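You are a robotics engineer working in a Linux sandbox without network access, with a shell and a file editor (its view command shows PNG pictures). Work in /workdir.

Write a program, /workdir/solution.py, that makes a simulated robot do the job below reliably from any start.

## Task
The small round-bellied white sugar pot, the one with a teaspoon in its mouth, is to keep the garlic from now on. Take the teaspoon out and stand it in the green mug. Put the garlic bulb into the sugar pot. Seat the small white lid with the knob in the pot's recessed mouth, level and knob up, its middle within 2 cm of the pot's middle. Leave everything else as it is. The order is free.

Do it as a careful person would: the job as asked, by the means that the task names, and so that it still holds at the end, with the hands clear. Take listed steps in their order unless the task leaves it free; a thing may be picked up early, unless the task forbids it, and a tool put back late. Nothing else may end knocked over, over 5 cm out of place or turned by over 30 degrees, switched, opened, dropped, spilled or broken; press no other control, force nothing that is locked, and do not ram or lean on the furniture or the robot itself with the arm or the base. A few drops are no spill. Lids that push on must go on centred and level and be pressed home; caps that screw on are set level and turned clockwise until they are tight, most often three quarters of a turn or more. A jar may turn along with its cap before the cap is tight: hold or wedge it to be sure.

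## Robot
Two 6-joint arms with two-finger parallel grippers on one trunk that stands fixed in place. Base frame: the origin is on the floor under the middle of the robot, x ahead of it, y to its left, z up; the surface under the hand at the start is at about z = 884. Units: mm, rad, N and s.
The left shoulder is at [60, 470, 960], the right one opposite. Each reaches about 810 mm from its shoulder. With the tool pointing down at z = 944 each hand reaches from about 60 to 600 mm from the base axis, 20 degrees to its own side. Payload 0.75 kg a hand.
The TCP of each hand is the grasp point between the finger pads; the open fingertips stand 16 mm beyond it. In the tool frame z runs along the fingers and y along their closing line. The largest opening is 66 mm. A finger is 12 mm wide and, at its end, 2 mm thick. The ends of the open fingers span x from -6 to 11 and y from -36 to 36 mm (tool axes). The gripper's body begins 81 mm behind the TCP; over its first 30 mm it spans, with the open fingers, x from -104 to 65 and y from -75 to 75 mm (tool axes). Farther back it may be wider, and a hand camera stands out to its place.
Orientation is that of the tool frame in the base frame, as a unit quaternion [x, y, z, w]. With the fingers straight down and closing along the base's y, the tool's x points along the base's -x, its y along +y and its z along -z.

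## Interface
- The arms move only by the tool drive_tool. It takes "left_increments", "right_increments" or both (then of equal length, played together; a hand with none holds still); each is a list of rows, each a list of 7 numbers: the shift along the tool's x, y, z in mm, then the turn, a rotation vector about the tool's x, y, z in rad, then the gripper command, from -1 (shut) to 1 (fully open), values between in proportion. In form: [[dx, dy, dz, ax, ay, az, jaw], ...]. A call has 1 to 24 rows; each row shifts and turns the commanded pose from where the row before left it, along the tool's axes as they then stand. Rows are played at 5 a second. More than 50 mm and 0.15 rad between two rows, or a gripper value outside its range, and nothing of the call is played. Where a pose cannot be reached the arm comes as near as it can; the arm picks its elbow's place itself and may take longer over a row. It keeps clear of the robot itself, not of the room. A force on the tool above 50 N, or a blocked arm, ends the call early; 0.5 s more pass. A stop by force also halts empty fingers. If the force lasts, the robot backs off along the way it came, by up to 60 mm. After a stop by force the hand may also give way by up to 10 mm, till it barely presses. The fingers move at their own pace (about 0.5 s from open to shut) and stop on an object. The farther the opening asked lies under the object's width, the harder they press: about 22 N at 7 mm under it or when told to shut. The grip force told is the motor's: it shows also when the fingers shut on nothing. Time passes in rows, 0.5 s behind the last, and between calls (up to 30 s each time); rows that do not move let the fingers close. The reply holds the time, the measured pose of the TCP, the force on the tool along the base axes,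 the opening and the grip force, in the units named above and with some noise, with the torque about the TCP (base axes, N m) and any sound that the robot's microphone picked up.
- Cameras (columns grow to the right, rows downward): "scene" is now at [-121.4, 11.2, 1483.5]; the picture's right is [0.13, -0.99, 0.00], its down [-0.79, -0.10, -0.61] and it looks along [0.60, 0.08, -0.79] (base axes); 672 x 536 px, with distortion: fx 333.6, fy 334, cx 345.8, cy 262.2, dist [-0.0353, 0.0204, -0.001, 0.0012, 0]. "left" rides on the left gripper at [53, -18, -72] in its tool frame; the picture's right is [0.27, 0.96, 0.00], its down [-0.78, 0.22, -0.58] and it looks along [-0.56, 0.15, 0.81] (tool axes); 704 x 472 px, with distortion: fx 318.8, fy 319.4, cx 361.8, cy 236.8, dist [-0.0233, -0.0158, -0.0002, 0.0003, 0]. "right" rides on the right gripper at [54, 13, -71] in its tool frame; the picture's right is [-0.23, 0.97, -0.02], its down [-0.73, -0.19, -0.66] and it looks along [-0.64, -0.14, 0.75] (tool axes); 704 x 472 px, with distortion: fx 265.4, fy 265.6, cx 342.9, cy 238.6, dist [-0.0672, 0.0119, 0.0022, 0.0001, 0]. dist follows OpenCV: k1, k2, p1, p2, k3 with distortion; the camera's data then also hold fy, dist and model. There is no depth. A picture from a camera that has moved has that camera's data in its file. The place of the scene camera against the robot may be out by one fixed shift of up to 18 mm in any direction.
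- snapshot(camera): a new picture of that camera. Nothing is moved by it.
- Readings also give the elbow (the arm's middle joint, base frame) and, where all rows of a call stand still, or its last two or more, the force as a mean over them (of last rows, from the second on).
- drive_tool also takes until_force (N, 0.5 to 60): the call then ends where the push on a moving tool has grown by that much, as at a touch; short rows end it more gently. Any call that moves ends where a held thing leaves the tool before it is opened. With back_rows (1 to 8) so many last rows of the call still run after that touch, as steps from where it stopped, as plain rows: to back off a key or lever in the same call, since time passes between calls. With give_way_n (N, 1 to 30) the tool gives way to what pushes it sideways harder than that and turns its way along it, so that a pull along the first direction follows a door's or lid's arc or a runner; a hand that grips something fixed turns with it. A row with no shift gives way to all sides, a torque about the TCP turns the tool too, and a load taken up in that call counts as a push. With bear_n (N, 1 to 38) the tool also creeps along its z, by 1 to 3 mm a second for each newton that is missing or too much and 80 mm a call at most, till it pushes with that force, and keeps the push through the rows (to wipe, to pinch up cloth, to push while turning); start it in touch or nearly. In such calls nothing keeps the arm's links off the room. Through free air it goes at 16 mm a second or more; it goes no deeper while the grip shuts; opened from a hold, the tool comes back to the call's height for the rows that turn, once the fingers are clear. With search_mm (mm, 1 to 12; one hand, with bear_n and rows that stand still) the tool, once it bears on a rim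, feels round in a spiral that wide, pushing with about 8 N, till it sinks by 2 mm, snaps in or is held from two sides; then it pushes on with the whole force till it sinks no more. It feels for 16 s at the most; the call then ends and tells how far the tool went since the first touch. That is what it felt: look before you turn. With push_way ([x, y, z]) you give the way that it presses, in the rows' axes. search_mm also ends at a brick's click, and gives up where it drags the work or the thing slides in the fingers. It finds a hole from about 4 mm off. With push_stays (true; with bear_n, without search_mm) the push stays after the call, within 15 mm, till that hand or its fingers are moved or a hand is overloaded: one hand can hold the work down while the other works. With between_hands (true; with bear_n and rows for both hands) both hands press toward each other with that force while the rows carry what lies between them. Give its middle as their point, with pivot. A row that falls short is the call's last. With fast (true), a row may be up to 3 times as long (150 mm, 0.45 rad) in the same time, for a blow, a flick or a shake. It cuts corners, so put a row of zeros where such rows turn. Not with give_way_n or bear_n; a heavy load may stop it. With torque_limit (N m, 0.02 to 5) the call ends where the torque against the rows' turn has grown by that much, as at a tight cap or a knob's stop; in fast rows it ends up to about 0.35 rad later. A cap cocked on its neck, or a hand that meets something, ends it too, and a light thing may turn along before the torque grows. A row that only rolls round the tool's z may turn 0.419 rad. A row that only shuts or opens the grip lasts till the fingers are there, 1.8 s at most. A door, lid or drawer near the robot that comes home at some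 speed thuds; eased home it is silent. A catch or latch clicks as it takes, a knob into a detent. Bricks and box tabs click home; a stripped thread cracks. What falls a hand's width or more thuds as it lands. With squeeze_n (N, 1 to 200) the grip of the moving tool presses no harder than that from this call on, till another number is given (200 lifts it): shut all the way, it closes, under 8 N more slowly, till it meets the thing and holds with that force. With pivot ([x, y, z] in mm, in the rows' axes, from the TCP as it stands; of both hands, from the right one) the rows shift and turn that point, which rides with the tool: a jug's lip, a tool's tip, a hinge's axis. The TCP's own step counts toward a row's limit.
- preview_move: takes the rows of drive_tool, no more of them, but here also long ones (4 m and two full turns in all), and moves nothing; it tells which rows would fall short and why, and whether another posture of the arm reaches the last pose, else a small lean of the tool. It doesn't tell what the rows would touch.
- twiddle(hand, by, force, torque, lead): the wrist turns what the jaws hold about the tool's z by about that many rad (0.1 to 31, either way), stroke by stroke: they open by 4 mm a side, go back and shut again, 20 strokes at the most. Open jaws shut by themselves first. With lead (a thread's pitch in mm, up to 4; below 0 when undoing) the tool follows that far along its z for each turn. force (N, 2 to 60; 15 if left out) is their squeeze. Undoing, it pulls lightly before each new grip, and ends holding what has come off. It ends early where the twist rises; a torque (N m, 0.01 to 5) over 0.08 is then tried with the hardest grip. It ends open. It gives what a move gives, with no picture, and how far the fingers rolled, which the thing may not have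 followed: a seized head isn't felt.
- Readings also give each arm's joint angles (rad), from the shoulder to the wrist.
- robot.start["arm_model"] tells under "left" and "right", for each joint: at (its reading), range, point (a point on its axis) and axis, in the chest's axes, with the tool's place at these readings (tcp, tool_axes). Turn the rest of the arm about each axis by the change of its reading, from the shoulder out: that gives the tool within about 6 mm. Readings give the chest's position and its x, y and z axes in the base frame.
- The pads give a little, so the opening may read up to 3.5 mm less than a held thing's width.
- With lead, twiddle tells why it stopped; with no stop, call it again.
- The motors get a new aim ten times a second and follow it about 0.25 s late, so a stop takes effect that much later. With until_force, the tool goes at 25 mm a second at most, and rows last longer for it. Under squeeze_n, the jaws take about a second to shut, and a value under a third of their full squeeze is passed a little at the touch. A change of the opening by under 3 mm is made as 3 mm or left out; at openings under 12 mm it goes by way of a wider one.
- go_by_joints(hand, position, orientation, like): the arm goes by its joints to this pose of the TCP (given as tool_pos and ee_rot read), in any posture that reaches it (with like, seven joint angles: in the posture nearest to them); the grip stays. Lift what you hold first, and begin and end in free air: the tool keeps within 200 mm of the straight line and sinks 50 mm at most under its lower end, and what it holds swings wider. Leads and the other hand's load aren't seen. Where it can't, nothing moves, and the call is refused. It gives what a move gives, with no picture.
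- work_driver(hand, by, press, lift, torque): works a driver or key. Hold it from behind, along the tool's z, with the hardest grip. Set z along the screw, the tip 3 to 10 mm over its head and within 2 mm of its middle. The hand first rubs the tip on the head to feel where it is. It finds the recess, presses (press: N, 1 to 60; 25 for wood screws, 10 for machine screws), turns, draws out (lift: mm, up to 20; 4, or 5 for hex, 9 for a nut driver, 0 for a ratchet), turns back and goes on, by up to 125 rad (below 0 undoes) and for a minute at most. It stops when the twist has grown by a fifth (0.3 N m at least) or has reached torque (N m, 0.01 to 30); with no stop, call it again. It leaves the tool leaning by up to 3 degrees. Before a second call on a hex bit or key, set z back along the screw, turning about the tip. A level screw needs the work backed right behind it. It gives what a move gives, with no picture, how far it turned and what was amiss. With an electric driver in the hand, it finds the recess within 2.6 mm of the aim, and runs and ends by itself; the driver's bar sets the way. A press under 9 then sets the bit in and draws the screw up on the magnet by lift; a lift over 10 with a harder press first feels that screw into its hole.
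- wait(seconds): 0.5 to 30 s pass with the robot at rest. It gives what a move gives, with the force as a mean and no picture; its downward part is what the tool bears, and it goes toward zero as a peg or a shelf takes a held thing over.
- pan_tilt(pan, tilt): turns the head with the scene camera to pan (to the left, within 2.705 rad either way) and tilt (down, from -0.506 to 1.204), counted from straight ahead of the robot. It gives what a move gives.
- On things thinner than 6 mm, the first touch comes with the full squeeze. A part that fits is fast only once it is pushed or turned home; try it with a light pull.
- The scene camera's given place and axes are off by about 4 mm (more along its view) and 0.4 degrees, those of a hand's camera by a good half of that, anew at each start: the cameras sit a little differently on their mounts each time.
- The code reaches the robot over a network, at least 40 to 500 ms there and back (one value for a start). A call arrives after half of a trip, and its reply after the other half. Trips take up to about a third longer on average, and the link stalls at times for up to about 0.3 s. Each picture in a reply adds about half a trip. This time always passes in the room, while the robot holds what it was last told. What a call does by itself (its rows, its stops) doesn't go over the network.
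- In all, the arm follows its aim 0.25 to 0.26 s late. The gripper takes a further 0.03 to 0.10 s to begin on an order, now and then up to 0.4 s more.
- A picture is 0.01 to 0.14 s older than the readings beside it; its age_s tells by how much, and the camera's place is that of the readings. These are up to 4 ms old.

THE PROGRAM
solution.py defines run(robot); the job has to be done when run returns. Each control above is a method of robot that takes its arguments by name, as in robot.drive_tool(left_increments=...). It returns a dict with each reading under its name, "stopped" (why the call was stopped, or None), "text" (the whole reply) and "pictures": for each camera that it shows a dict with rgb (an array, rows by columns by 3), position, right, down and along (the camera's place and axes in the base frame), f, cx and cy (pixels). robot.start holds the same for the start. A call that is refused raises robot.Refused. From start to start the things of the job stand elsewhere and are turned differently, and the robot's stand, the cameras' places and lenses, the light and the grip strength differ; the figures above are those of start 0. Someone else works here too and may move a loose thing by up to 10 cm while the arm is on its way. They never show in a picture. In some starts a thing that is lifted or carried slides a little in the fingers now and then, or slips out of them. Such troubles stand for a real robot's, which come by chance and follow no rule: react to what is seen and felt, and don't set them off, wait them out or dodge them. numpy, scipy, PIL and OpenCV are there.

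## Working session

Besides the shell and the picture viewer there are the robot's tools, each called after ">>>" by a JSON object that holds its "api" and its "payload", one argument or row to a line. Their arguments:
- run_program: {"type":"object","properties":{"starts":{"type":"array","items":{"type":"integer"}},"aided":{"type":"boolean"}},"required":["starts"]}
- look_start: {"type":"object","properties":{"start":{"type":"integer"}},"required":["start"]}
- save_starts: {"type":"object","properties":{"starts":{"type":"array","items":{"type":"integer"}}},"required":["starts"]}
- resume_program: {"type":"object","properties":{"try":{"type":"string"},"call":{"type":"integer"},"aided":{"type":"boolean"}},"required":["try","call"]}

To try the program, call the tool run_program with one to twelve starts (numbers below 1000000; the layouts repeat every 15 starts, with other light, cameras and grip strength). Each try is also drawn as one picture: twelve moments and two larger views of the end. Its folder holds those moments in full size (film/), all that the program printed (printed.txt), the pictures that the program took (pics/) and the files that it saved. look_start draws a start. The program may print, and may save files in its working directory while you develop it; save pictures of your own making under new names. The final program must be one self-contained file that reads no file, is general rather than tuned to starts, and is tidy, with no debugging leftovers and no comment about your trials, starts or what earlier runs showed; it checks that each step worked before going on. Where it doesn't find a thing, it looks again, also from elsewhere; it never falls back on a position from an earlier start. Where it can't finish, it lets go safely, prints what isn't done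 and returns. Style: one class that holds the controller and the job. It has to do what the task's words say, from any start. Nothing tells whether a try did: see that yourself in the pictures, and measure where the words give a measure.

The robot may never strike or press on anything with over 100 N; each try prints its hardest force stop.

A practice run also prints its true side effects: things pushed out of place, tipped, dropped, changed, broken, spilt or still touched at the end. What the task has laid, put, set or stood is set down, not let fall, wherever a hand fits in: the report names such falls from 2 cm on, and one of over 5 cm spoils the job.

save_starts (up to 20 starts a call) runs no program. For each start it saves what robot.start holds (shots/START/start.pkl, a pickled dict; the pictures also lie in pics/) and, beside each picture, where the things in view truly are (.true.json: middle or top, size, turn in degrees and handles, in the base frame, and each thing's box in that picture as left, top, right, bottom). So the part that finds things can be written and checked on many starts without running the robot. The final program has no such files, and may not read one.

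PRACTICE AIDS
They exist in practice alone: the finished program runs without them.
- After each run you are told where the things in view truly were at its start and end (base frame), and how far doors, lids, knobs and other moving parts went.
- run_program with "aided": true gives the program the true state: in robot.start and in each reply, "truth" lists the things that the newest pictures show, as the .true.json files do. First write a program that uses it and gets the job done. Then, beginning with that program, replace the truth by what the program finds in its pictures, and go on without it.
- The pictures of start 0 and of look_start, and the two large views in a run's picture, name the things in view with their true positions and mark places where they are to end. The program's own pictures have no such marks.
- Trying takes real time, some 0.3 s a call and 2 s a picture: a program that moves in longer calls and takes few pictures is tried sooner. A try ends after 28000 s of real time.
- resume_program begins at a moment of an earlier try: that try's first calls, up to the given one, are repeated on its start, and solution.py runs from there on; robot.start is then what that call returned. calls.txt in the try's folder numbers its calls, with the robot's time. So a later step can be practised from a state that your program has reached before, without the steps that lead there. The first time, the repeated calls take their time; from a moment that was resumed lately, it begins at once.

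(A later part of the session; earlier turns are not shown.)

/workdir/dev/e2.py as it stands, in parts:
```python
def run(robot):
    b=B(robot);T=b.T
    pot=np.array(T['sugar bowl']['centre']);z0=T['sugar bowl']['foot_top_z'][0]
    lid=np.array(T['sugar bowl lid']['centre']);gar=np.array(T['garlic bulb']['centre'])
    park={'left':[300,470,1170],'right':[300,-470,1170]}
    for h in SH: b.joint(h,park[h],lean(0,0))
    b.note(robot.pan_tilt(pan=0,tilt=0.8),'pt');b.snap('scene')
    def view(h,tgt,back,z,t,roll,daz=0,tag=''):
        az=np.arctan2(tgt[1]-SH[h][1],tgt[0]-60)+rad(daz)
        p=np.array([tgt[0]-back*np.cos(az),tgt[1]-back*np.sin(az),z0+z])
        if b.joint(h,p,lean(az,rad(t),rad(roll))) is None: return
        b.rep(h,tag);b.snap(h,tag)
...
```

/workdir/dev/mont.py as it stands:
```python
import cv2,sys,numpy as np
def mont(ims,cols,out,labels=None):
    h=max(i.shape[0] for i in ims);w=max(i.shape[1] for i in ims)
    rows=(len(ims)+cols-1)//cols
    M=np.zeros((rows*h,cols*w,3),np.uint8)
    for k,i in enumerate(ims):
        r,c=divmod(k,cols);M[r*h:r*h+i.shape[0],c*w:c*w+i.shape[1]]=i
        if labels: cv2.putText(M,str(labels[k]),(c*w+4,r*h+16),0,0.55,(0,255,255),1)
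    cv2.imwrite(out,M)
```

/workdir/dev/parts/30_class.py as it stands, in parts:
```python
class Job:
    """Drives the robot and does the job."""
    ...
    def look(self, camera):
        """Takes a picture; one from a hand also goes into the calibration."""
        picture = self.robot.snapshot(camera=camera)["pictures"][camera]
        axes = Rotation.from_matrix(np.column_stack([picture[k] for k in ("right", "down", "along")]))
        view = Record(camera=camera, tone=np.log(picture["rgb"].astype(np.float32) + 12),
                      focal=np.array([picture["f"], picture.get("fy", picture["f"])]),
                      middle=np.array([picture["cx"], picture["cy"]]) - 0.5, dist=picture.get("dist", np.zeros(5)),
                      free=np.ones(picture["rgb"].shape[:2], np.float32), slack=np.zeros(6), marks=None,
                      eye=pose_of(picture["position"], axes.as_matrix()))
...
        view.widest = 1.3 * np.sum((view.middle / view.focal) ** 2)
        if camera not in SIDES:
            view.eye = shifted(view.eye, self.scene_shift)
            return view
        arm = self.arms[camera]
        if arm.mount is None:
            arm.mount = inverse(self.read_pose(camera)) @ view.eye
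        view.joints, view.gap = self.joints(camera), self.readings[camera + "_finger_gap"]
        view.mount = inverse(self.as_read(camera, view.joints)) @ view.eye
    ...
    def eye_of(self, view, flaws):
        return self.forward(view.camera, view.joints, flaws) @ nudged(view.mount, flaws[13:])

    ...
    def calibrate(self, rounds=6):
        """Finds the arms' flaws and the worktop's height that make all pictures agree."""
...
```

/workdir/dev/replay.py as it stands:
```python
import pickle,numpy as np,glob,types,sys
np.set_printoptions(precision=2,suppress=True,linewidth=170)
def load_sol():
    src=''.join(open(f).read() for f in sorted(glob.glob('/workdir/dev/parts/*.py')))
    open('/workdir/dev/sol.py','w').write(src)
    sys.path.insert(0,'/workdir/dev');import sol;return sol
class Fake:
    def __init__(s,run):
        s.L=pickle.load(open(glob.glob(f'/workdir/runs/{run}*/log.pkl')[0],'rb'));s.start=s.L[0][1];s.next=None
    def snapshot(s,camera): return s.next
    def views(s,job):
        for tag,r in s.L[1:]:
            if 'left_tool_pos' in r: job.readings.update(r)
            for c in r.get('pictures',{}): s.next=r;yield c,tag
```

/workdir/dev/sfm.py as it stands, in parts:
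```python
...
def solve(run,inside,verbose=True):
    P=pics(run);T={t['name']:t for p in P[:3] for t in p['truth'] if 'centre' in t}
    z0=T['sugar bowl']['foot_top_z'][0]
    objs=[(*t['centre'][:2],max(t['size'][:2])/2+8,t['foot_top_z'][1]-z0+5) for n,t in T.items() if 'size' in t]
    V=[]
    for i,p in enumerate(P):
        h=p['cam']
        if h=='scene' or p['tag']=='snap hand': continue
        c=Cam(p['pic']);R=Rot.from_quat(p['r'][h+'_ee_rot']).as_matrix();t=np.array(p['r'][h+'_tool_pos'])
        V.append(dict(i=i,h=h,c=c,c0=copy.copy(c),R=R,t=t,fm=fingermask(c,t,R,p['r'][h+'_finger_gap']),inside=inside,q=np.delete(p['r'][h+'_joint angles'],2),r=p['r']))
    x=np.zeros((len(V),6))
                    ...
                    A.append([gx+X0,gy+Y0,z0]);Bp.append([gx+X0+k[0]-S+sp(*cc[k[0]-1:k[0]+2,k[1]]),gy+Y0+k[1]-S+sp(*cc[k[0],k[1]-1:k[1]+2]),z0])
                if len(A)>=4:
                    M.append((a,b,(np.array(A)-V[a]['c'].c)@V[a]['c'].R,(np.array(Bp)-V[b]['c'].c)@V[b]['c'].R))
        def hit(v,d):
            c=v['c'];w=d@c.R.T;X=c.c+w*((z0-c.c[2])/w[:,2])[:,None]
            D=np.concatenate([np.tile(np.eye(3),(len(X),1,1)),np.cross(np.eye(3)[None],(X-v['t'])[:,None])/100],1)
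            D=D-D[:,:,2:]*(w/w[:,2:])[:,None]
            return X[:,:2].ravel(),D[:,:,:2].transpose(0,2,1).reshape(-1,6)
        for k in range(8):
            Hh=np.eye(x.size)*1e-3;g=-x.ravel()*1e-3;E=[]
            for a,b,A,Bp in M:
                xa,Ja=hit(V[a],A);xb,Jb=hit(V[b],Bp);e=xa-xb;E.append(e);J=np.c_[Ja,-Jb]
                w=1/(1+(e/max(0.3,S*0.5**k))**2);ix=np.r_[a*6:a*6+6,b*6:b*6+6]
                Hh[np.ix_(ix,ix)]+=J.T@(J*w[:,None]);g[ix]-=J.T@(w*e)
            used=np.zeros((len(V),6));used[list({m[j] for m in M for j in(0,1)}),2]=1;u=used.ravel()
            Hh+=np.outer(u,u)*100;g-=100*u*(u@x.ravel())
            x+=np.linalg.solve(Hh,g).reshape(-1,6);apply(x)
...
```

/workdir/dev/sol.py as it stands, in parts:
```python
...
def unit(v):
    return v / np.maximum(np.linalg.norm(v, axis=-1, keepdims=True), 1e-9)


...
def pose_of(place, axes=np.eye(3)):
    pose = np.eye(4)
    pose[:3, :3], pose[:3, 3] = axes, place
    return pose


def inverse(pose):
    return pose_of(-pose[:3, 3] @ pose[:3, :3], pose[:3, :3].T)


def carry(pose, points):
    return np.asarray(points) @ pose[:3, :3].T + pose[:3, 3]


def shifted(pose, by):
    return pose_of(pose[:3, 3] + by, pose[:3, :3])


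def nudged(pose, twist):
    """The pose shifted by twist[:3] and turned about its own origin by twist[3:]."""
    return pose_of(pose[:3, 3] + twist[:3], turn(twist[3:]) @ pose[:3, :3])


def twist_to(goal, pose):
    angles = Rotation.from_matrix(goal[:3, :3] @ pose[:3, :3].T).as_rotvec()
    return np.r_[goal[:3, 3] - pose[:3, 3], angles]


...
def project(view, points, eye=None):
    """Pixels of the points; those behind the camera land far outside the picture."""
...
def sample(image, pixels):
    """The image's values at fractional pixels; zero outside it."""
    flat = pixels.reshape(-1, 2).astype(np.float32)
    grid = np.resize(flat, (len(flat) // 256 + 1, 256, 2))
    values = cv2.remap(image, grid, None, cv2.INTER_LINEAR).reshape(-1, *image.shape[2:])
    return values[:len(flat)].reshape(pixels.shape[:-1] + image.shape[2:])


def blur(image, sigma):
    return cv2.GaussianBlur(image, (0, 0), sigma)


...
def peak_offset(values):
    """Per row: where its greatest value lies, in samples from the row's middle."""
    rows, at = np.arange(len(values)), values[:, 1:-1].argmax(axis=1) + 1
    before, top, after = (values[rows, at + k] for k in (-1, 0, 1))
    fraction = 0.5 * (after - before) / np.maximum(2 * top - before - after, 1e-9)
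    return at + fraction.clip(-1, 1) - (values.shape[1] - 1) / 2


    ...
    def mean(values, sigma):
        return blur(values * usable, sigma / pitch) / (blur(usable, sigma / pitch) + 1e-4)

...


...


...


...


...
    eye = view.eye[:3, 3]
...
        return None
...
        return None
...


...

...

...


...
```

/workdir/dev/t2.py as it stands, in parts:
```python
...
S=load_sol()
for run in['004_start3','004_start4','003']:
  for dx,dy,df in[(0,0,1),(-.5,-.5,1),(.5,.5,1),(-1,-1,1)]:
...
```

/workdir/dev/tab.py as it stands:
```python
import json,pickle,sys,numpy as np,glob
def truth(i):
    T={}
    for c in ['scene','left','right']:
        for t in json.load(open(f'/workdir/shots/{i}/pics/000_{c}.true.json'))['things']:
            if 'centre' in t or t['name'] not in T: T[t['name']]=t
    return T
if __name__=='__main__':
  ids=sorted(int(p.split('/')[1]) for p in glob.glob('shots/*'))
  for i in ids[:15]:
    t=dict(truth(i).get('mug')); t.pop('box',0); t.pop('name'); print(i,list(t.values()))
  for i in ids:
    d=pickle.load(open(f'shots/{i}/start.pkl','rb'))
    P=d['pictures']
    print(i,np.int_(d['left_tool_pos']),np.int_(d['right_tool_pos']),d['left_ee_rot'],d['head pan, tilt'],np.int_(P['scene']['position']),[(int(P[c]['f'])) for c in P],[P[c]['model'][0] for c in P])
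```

View /workdir/dev/m0.png

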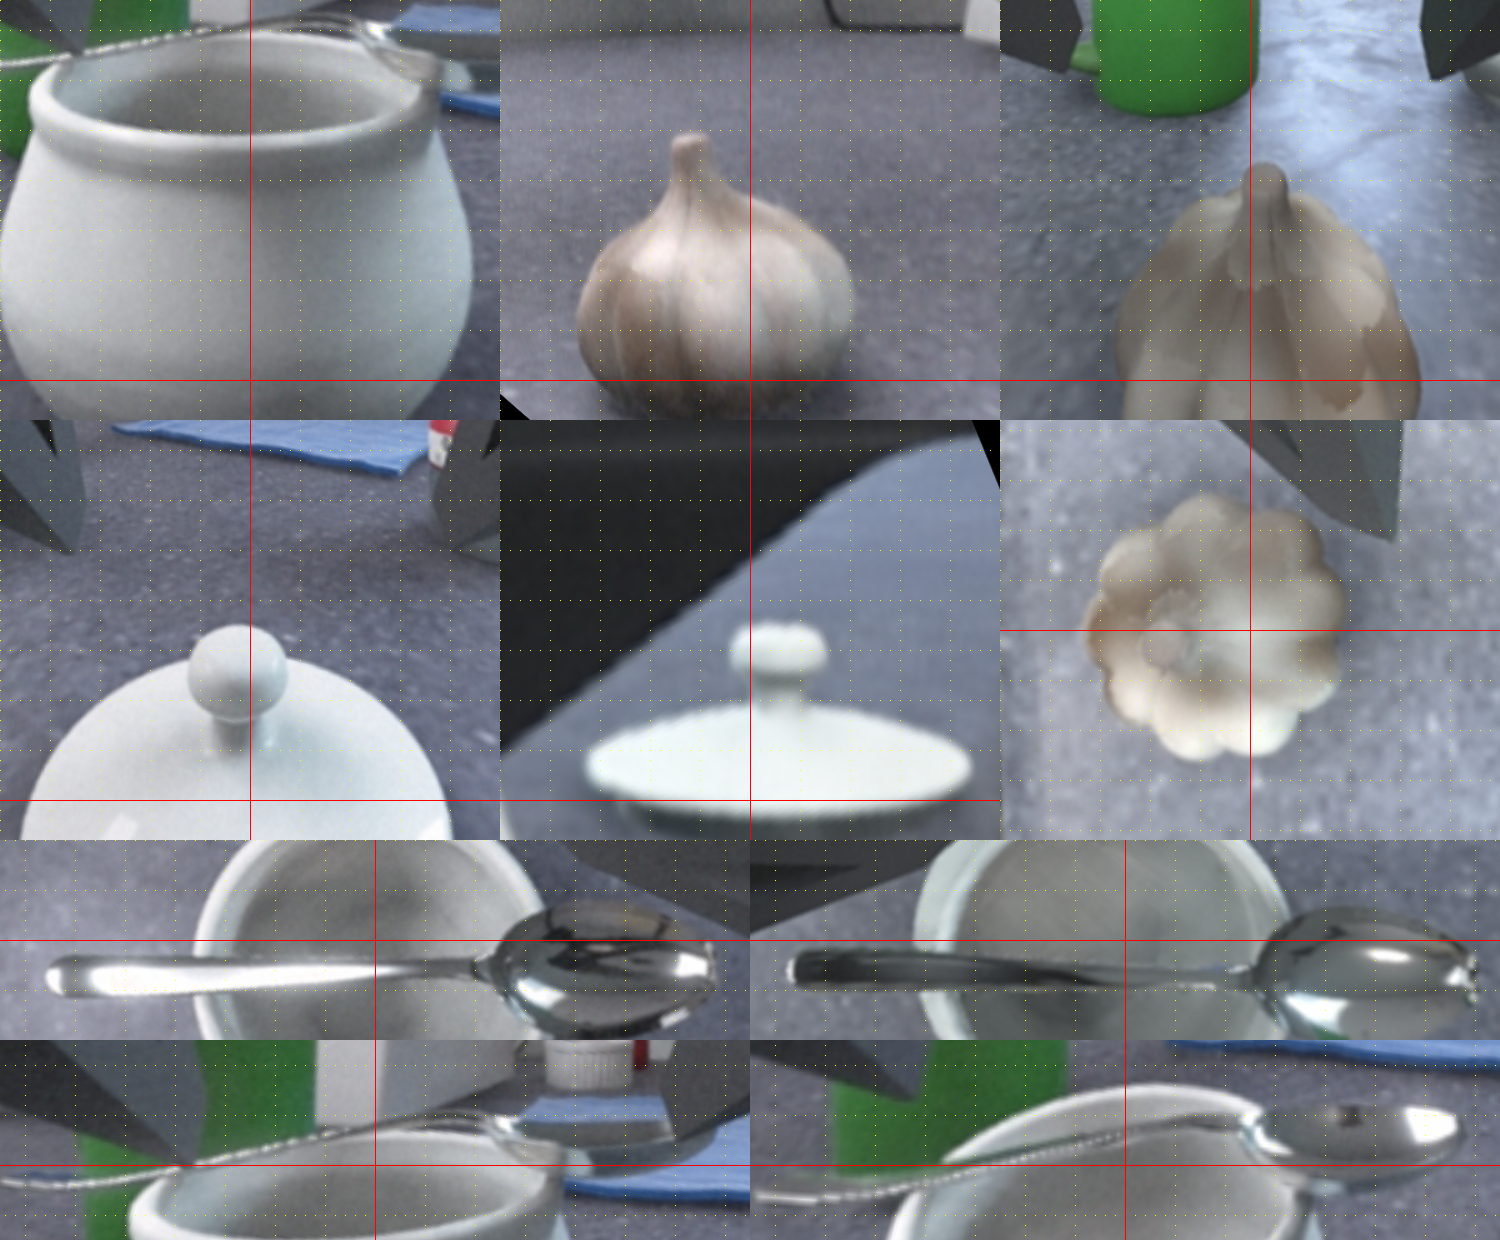

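```bash
cd /workdir/dev && cat > parts/20_shapes.py <<'E'


# ---------------------------------------------------------------- shapes

def ring(radius, height, tube, count=48, side=1, shade=0, solid=True):
    """A round wire. side: its outer (1) or inner (-1) edge; shade 1: brighter than what lies beyond."""
    angles = np.linspace(0, 2 * np.pi, count, endpoint=False)
    spokes = np.c_[np.cos(angles), np.sin(angles), np.zeros(count)]
    return Record(points=radius * spokes + height * Z, runs=np.cross(Z, spokes), tube=tube,
                  side=side, shade=shade, solid=solid)


def outline(shape, pose, scale, eye):
    """Points on the outline that an eye sees of a shape, and the outward directions there."""
    points, normals = [], []
    for wire in shape:
        centres = carry(pose, scale * wire.points)
        runs = wire.runs @ pose[:3, :3].T
        toward = eye - centres
        toward = toward - runs * np.sum(toward * runs, axis=-1, keepdims=True)
        facing = np.sign((toward @ pose[:3, 2]).mean(axis=-1))[..., None, None]
        sine = np.minimum(scale * wire.tube / np.linalg.norm(toward, axis=-1, keepdims=True), 0.9)
        normal = wire.side * facing * unit(np.cross(runs, toward)) * np.sqrt(1 - sine ** 2) + unit(toward) * sine
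        points.append(centres + scale * wire.tube * normal)
        normals.append(normal)
    return np.concatenate(points, axis=-2), np.concatenate(normals, axis=-2)


def shades(shape):
    return np.concatenate([np.full(len(wire.points), wire.shade) for wire in shape])


def bare(shape, pixels):
    """Which outline points are not behind a solid wire that comes earlier in the shape."""
    shown, first = np.ones(len(pixels), bool), 0
    for wire in shape:
        last = first + len(wire.points)
        if wire.solid:
            hull = cv2.convexHull(np.float32(pixels[first:last]))
            shown[last:] &= np.array([cv2.pointPolygonTest(hull, tuple(p), True) < -2 for p in pixels[last:]], bool)
        first = last
    return shown


def contrast(tone):
    """Brightness and two stressed colour differences."""
    mix = np.float32([[0.33, 1.5, -0.6], [0.34, 0, 1.2], [0.33, -1.5, -0.6]])
    channels = tone @ mix
    return np.dstack([blur(channels[..., 0], 0.7), blur(channels[..., 1:], 1.3)])


def edge_evidence(view, shape, pose, scale, reach):
    """Pairs the outline's visible points with the picture's edges up to reach mm from them."""
    eye = view.eye[:3, 3]
    points, normals = outline(shape, pose, scale, eye)
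    pixels = project(view, points)
    shown = sample(view.free, pixels) > 0.99
    if shown.sum() < 6:
        return None
    shown &= bare(shape, pixels)
    points, normals, pixels, shade = points[shown], normals[shown], pixels[shown], shades(shape)[shown]
    if len(points) < 6:
        return None
    along = unit(project(view, points + 0.2 * unit(np.cross(normals, eye - points))) - pixels)
    outward = along[:, ::-1] * (1, -1)
    per_mm = np.sum((project(view, points + 0.2 * normals) - pixels) * outward, axis=1) / 0.2
    outward *= np.sign(per_mm)[:, None]
    span = np.clip(reach * np.abs(per_mm), 2.0, 25)[:, None]
    offsets = np.linspace(-1, 1, 4 * int(span.max()) + 3)
    profile = sample(view.contrast, pixels[:, None] + outward[:, None] * (span * offsets)[..., None])
    change = np.gradient(profile, axis=1) / (span * (offsets[1] - offsets[0]))[..., None]
    strength = np.where(shade[:, None] == 0, np.linalg.norm(change, axis=-1), -change[..., 0]).clip(0)
    found = peak_offset(strength * np.exp(-offsets ** 2 / 2)) * (offsets[1] - offsets[0])
    top = strength[np.arange(len(found)), np.abs(offsets - found[:, None]).argmin(axis=1)]
    return Record(view=view, local=carry(inverse(pose), points) / scale, outward=outward,
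                  edges=pixels + outward * span * found[:, None], miss=span[:, 0] * found,
                  noise=np.hypot(0.5, 0.3 * per_mm), trust=(np.abs(found) < 0.85) * top ** 2 / (top ** 2 + 0.025 ** 2))


def fit_outline(views, shape, pose, scale, spread, reaches=(5, 3, 2, 1.5, 1.5)):
    """Fits pose and scale to the pictures; spread says how far each of the seven may be off."""
    state, evidence = np.zeros(7), []
    steps = np.r_[np.full(3, 1e-2), np.full(4, 1e-4)]

    def misses(state):
        placed, size = nudged(pose, state[:6]), scale * (1 + state[6])
        return np.concatenate([np.sum((project(e.view, carry(placed, size * e.local)) - e.edges) * e.outward, axis=1)
                               / e.noise for e in evidence])

    for reach in reaches:
        evidence = [e for view in views
                    if (e := edge_evidence(view, shape, nudged(pose, state[:6]), scale * (1 + state[6]), reach))]
        if not evidence:
            return Record(pose=pose, scale=scale, match=0.0, points=0)
        trust = np.concatenate([e.trust for e in evidence])
        miss = misses(state)
        slope = np.array([misses(state + step) - miss for step in np.diag(steps)]).T / steps
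        for leeway in (3 * reach, reach, reach / 1.5):
            weight = 0.5 * trust / (1 + (miss / leeway) ** 2) ** 2
            step = -np.linalg.solve(slope.T @ (slope * weight[:, None]) + np.diag(spread ** -2),
                                    slope.T @ (weight * miss) + state * spread ** -2)
            state, miss = state + step, miss + slope @ step
    return Record(pose=nudged(pose, state[:6]), scale=scale * (1 + state[6]),
                  match=float(np.mean(trust * (np.abs(miss) < 2))), points=len(miss))
E
sed -i 's/        view.widest = 1.3/        view.contrast = contrast(view.tone)\n        view.widest = 1.3/' parts/30_class.py
cat > data.py <<'E'
from replay import *
import cv2,os
from mont import mont
S=load_sol()
def views(run,maxn=99):
    f=Fake(run);j=S.Job(f);V=[];n={'left':0,'right':0,'scene':0}
    for c,tag in f.views(j):
        n[c]+=1
        if n[c]<=maxn: V.append(j.look(c));V[-1].tag=tag
    j.calibrate()
    for v in V:
        if v.camera!='scene' and not v.marks: v.eye=j.eye_of(v,j.arms[v.camera].flaws)
    T={}
    for t in f.start.get('truth',[]):
        T[t['name']+('' if 'centre' in t else ' top')]=t
    return j,V,T
def img(v): return np.uint8((np.exp(v.tone)-12).clip(0,255).round())[:,:,::-1].copy()
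def crop(v,items,size=240,pad=1.25):
    im=img(v);P=[]
    for shape,pose,scale in items:
        px=S.project(v,S.outline(shape,pose,scale,v.eye[:3,3])[0]);P.append(px[S.bare(shape,px)])
    P=np.concatenate(P);c=(P.max(0)+P.min(0))/2;k=size/(np.ptp(P,axis=0).max()*pad)
    im=cv2.warpAffine(im,np.array([[k,0,size/2-k*c[0]],[0,k,size/2-k*c[1]]]),(size,size),flags=cv2.INTER_CUBIC)
    for p in (P-c)*k+size/2: cv2.circle(im,tuple(np.int32(p*16)),16,(0,0,255),-1,cv2.LINE_AA,4)
    return im
E
cat > shp.py <<'E'
from data import *
from scipy.optimize import least_squares
ring=S.ring
M={'sugar bowl':(lambda p:[ring(p[0],p[1],p[2],side=-1,shade=1,solid=False),ring(p[3],p[4],p[5],shade=1),ring(p[6],p[7],p[8])],[37,62,3,38,61,3.5,16,29,28.5]),
 'sugar bowl lid':(lambda p:[ring(p[0],p[1],p[2],16),ring(p[3],p[4],p[5],shade=1)],[4.5,30.7,5.3,37.8,7.5,1.2]),
 'mug top':(lambda p:[ring(p[0],p[1],p[2]),ring(p[3],p[4],p[5])],[37,93,2,31,8,8]),
 'garlic bulb':(lambda p:[ring(p[0],p[1],p[2])],[9,19,18])}
D=[(views(r,14 if s==1 else 99),s) for r,s in[('003',.975),('004_start3',1),('004_start4',1)]]
ims=[]
for n,(mk,p) in M.items():
    p=np.array(p,float);p0=p.copy();F=[]
    for (j,V,T),s in D:
        c=np.array(T[n].get('centre',T[n].get('top')));c[2]=j.worktop
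        if hasattr(j,'off'): c+=j.off
        U=[v for v in V if v.camera!='scene' and np.linalg.norm(v.eye[:3,3]-c)<330]
        f=S.fit_outline(U,mk(p),S.pose_of(c),s,np.array([10,10,.01,1e-4,1e-4,1e-4,1e-4]),(10,8,5,3,2,2));F.append([U,f.pose,s])
        if n=='sugar bowl': j.off=f.pose[:3,3]-c
        print(n,f.pose[:3,3]-c,f.match)
    for it in range(5):
        E=[]
        for k,(U,pose,s) in enumerate(F):
            for v in U:
                e=S.edge_evidence(v,mk(p),pose,s,2.5 if it<2 else 1.5)
                if e:
                    allp=S.carry(S.inverse(pose),S.outline(mk(p),pose,s,v.eye[:3,3])[0])/s
                    e.ix=np.linalg.norm(allp[None]-e.local[:,None],axis=2).argmin(1);E.append((k,e))
        def res(x):
            sh=mk(x[6:]);return np.concatenate([np.sum((S.project(e.view,S.outline(sh,S.shifted(F[k][1],[*x[2*k:2*k+2],0]),F[k][2],e.view.eye[:3,3])[0][e.ix])-e.edges)*e.outward,1)/e.noise*e.trust for k,e in E]+[(x[6:]-p0)*1.])
        r=least_squares(res,np.r_[np.zeros(6),p],loss='cauchy',max_nfev=6);p=r.x[6:]
        for k in range(3): F[k][1]=S.shifted(F[k][1],[*r.x[2*k:2*k+2],0])
    print(n,p)
    for U,pose,s in F:
        f=S.fit_outline(U,mk(p),pose,s,np.array([10,10,1,.05,.05,1e-4,.03]));print('  ',S.twist_to(f.pose,pose)*[1,1,1,57,57,57],round(f.scale,3),round(f.match,2))
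    E.sort(key=lambda ke:np.linalg.norm(ke[1].view.eye[:3,3]-F[ke[0]][1][:3,3]))
    ims+=[crop(e.view,[(mk(p),F[k][1],F[k][2])]) for k,e in E[:4]+E[8:14:3]]
mont(ims,6,'m0.png')
E
time python3 shp.py
```

```text
sugar bowl [-6.16  0.22 -0.  ] 0.403411822536325
sugar bowl [-1.36 -2.06 -0.  ] 0.44762165751008487
sugar bowl [ 1.86 -1.92 -0.  ] 0.4282086580006424
sugar bowl [41.   60.41  7.02 37.03 64.16  1.67  6.79 35.03 37.44]
   [-0.24 -0.11  0.01 -0.12  0.25  0.  ] 0.979 0.75
   [-0.12 -0.02 -0.08 -0.06  0.15 -0.  ] 0.999 0.82
   [ 0.24 -0.18  0.21 -0.22 -0.25 -0.  ] 0.996 0.81
sugar bowl lid [-0.72 -0.52  0.  ] 0.6943627717756745
sugar bowl lid [0.48 1.11 0.  ] 0.858733719779377
sugar bowl lid [-0.03  2.31  0.  ] 0.910411645268349
sugar bowl lid [ 1.24 31.48  7.12 36.09  8.56  2.92]
   [-0.08 -0.01 -0.21  0.47 -0.22 -0.  ] 0.982 0.75
   [-0.05  0.06  0.16  0.11 -0.   -0.  ] 0.998 0.91
   [0.01 0.08 0.21 0.44 0.32 0.  ] 0.997 0.94Traceback (most recent call last):
  File "/workdir/dev/shp.py", line 13, in <module>
    c=np.array(T[n].get('centre',T[n].get('top')));c[2]=j.worktop
               ~^^^
KeyError: 'mug top'

real	0m25.201s
user	0m36.310s
sys	0m1.673s
```

View /workdir/dev/m0.png

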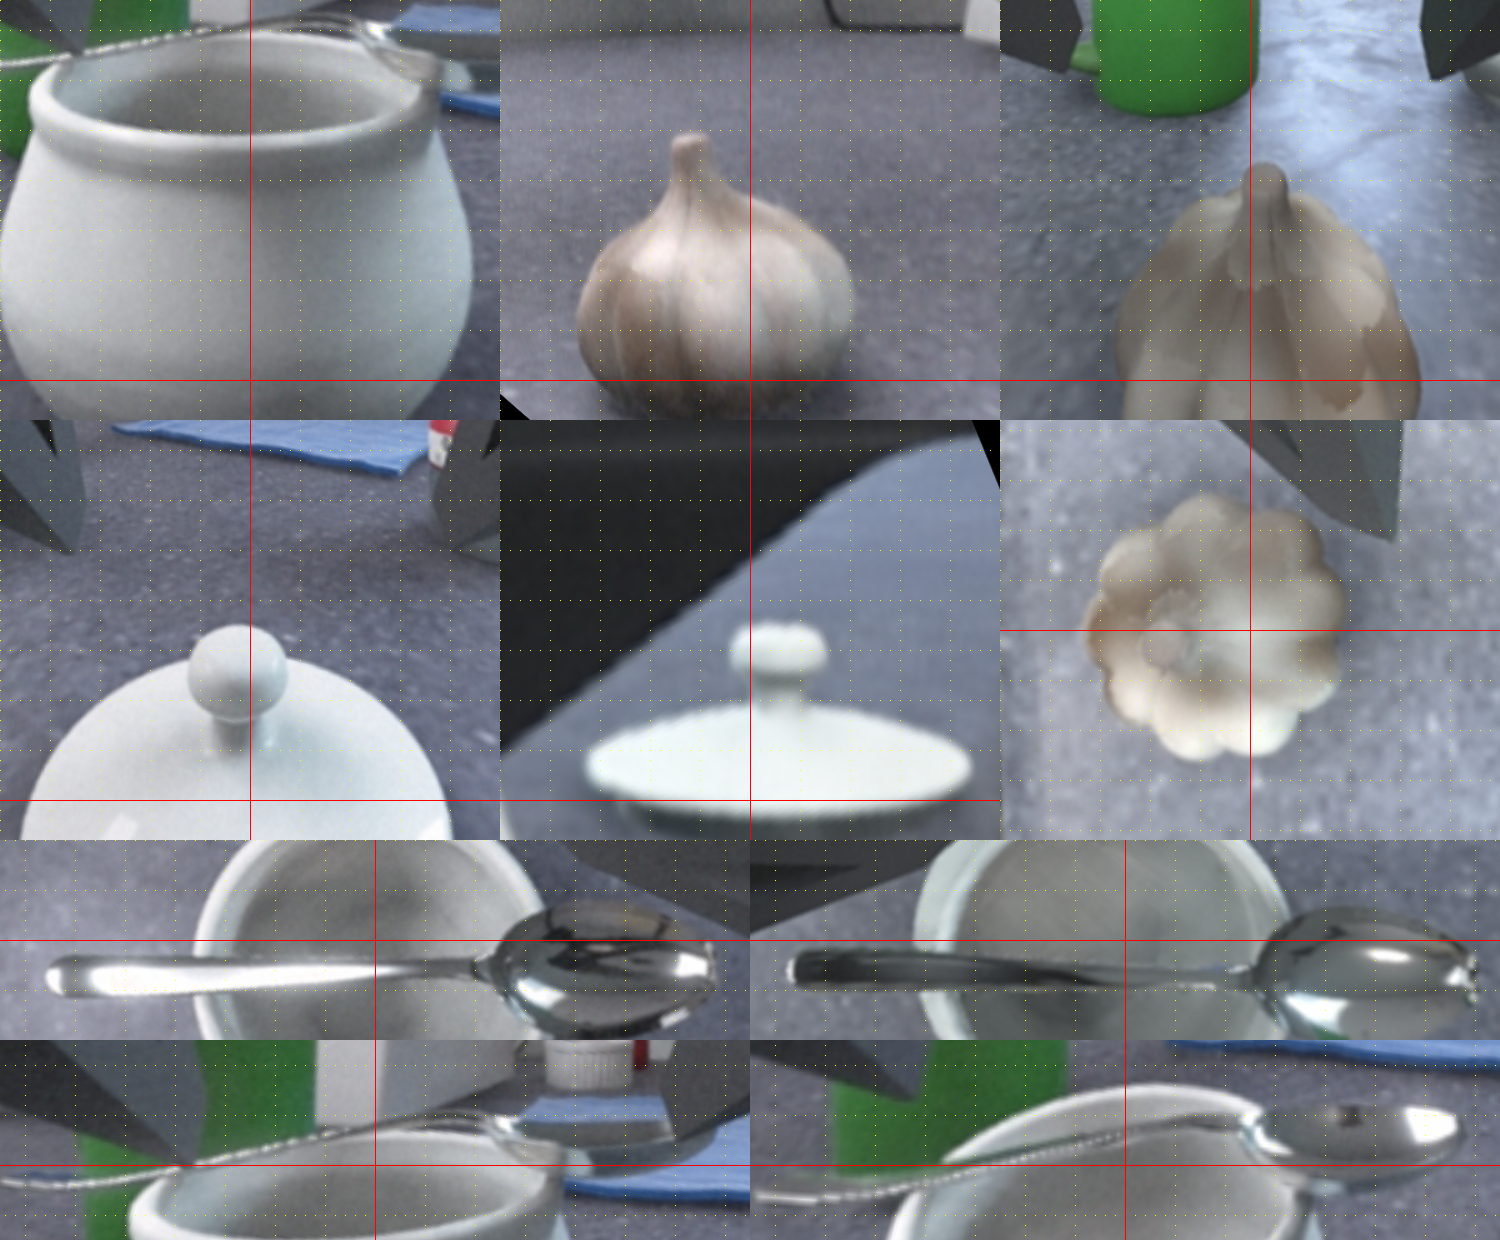

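```bash
cd /workdir/dev && python3 - <<'E'
s=open('shp.py').read()
s=s.replace("ims=[]\n","ims=[]\nD[0][0][2]['mug top']={'top':[482.,154,891]}\nD[2][0][2]['mug top']={'top':[497.,162,891]}\n")
s=s.replace("[37,62,3,38,61,3.5,16,29,28.5]","[37,62,3,36.5,62,3,10,31,34.5]").replace("range(5)","range(8)").replace("(x[6:]-p0)*1.","(x[6:]-p0)*2.")
open('shp.py','w').write(s)
E
python3 shp.py
```

```text
sugar bowl [-6.13 -0.26  0.01] 0.47445925629033336
sugar bowl [-0.54 -1.54 -0.  ] 0.6047757202176398
sugar bowl [ 2.   -1.49  0.  ] 0.5324728583958257
sugar bowl [40.98 60.4   7.01 37.56 64.41  1.11  6.98 34.95 37.23]
   [-0.09 -0.21 -0.15 -0.19  0.1  -0.  ] 0.98 0.75
   [-0.04  0.03 -0.16 -0.    0.08 -0.  ] 0.999 0.82
   [ 0.26 -0.17  0.09 -0.2  -0.27 -0.  ] 0.997 0.81
sugar bowl lid [-0.76 -0.03  0.  ] 0.7057535224909302
sugar bowl lid [-0.34  0.59  0.  ] 0.8590539716316029
sugar bowl lid [-0.18  1.87  0.  ] 0.910581080907278
sugar bowl lid [ 1.3  31.54  6.99 36.18  8.56  2.84]
   [-0.08 -0.02 -0.21  0.36 -0.3  -0.  ] 0.982 0.75
   [-0.04  0.06  0.14  0.04 -0.   -0.  ] 0.998 0.91
   [ 0.    0.09  0.23  0.45  0.48 -0.  ] 0.997 0.94
mug top [ 0.38 -0.02  0.  ] 0.5686593663494758
mug top [ 0.91 -3.39 -0.  ] 0.7338736661573679
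mug top [ 0.22 -2.12 -0.  ] 0.7205062654921064
mug top [37.22 94.99  0.79 25.13  9.75 13.44]
   [-0.09 -0.1  -0.13 -0.21  0.24 -0.  ] 0.977 0.74
   [ 0.26 -0.06 -0.26 -0.03 -0.1   0.  ] 1.001 0.81
   [-0.19  0.07  0.05  0.06  0.18  0.  ] 0.998 0.86
garlic bulb [-1.29  0.34 -0.  ] 0.5177999802666632
garlic bulb [-1.34 -0.1  -0.  ] 0.7857914842942129
garlic bulb [ 1.05 -2.54 -0.  ] 0.5777738295530438
garlic bulb [ 8.52 15.4  18.74]
   [ 1.18 -0.21  0.44 -0.08 -5.06 -0.  ] 0.978 0.78
   [ 0.91  0.41  0.04  1.65 -3.54  0.  ] 0.999 0.87
   [-0.23  0.47 -0.86  1.34  1.33  0.  ] 1.005 0.79
```

View /workdir/dev/m0.png

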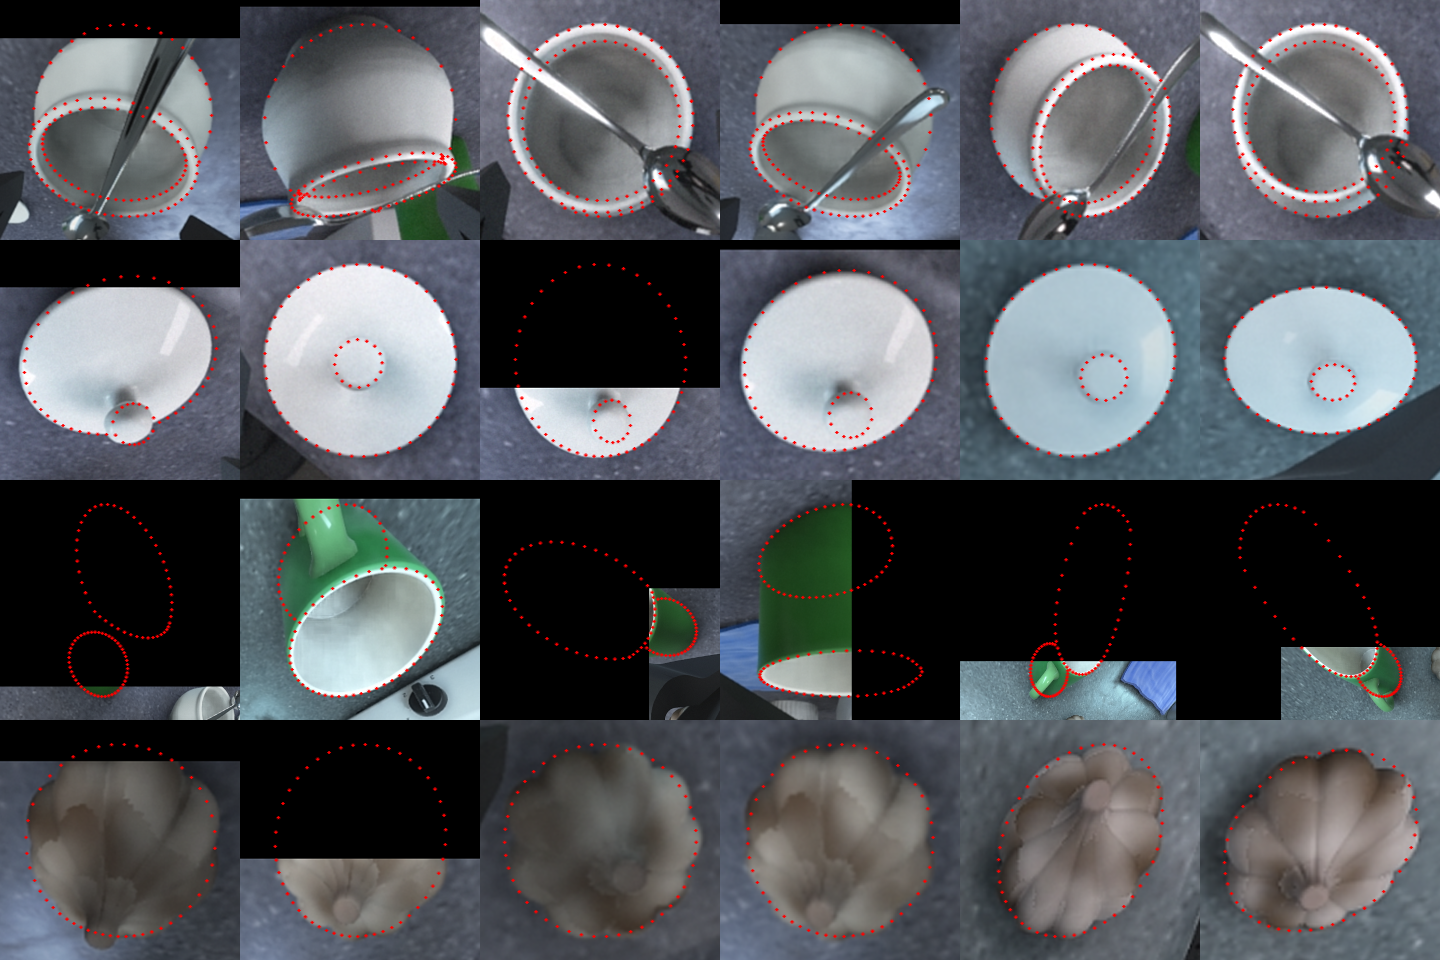

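>>> {"api": "save_starts", "payload": {
  "starts": [20,21,22,23,24,25,26,27,28,29,30,31,32,33,34,35,36,37,38,39]
}}

```text
shots/20: start.pkl, pics/000_scene.true.json, pics/000_right.true.json, pics/000_left.true.json
shots/21: start.pkl, pics/000_scene.true.json, pics/000_right.true.json, pics/000_left.true.json
shots/22: start.pkl, pics/000_scene.true.json, pics/000_right.true.json, pics/000_left.true.json
shots/23: start.pkl, pics/000_scene.true.json, pics/000_right.true.json, pics/000_left.true.json
shots/24: start.pkl, pics/000_scene.true.json, pics/000_right.true.json, pics/000_left.true.json
shots/25: start.pkl, pics/000_scene.true.json, pics/000_right.true.json, pics/000_left.true.json
shots/26: start.pkl, pics/000_scene.true.json, pics/000_right.true.json, pics/000_left.true.json
shots/27: start.pkl, pics/000_scene.true.json, pics/000_right.true.json, pics/000_left.true.json
shots/28: start.pkl, pics/000_scene.true.json, pics/000_right.true.json, pics/000_left.true.json
shots/29: start.pkl, pics/000_scene.true.json, pics/000_right.true.json, pics/000_left.true.json
shots/30: start.pkl, pics/000_scene.true.json, pics/000_right.true.json, pics/000_left.true.json
shots/31: start.pkl, pics/000_scene.true.json, pics/000_right.true.json, pics/000_left.true.json
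shots/32: start.pkl, pics/000_scene.true.json, pics/000_right.true.json, pics/000_left.true.json
shots/33: start.pkl, pics/000_scene.true.json, pics/000_right.true.json, pics/000_left.true.json
shots/34: start.pkl, pics/000_scene.true.json, pics/000_right.true.json, pics/000_left.true.json
shots/35: start.pkl, pics/000_scene.true.json, pics/000_right.true.json, pics/000_left.true.json
shots/36: start.pkl, pics/000_scene.true.json, pics/000_right.true.json, pics/000_left.true.json
shots/37: start.pkl, pics/000_scene.true.json, pics/000_right.true.json, pics/000_left.true.json
shots/38: start.pkl, pics/000_scene.true.json, pics/000_right.true.json, pics/000_left.true.json
shots/39: start.pkl, pics/000_scene.true.json, pics/000_right.true.json, pics/000_left.true.json
```

>>> {"api": "save_starts", "payload": {
  "starts": [40,41,42,43,44,45,46,47,48,49,50,51,52,53,54,55,56,57,58,59]
}}

```text
shots/40: start.pkl, pics/000_scene.true.json, pics/000_right.true.json, pics/000_left.true.json
shots/41: start.pkl, pics/000_scene.true.json, pics/000_right.true.json, pics/000_left.true.json
shots/42: start.pkl, pics/000_scene.true.json, pics/000_right.true.json, pics/000_left.true.json
shots/43: start.pkl, pics/000_scene.true.json, pics/000_right.true.json, pics/000_left.true.json
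shots/44: start.pkl, pics/000_scene.true.json, pics/000_right.true.json, pics/000_left.true.json
shots/45: start.pkl, pics/000_scene.true.json, pics/000_right.true.json, pics/000_left.true.json
shots/46: start.pkl, pics/000_scene.true.json, pics/000_right.true.json, pics/000_left.true.json
shots/47: start.pkl, pics/000_scene.true.json, pics/000_right.true.json, pics/000_left.true.json
shots/48: start.pkl, pics/000_scene.true.json, pics/000_right.true.json, pics/000_left.true.json
shots/49: start.pkl, pics/000_scene.true.json, pics/000_right.true.json, pics/000_left.true.json
shots/50: start.pkl, pics/000_scene.true.json, pics/000_right.true.json, pics/000_left.true.json
shots/51: start.pkl, pics/000_scene.true.json, pics/000_right.true.json, pics/000_left.true.json
shots/52: start.pkl, pics/000_scene.true.json, pics/000_right.true.json, pics/000_left.true.json
shots/53: start.pkl, pics/000_scene.true.json, pics/000_right.true.json, pics/000_left.true.json
shots/54: start.pkl, pics/000_scene.true.json, pics/000_right.true.json, pics/000_left.true.json
shots/55: start.pkl, pics/000_scene.true.json, pics/000_right.true.json, pics/000_left.true.json
shots/56: start.pkl, pics/000_scene.true.json, pics/000_right.true.json, pics/000_left.true.json
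shots/57: start.pkl, pics/000_scene.true.json, pics/000_right.true.json, pics/000_left.true.json
shots/58: start.pkl, pics/000_scene.true.json, pics/000_right.true.json, pics/000_left.true.json
shots/59: start.pkl, pics/000_scene.true.json, pics/000_right.true.json, pics/000_left.true.json
```

```bash
cd /workdir/dev && cat > sc.py <<'E'
from data import *
from tab import truth
class F0:
    def __init__(s,i): s.start=pickle.load(open(f'/workdir/shots/{i}/start.pkl','rb'))
    def snapshot(s,camera): return s.start
if __name__=='__main__':
  ims=[];ids=range(12,60)
  for i in ids:
    j=S.Job(F0(i));v=j.look('scene');T=truth(i);c=np.array(T['sugar bowl']['centre'])
    d=S.unit(c-v.eye[:3,3]);r=S.unit(np.cross(d,S.Z));u=np.cross(d,r)
    A,B=np.meshgrid(np.arange(-165,165)*2.2,np.arange(-75,45)*2.2)
    ims.append(np.uint8((np.exp(S.sample(v.tone,S.project(v,c+A[...,None]*r+B[...,None]*u)))-12).clip(0,255))[:,:,::-1].copy())
  mont(ims,6,'m0.png',list(ids))
E
python3 sc.py
```

```text
(no output)
```

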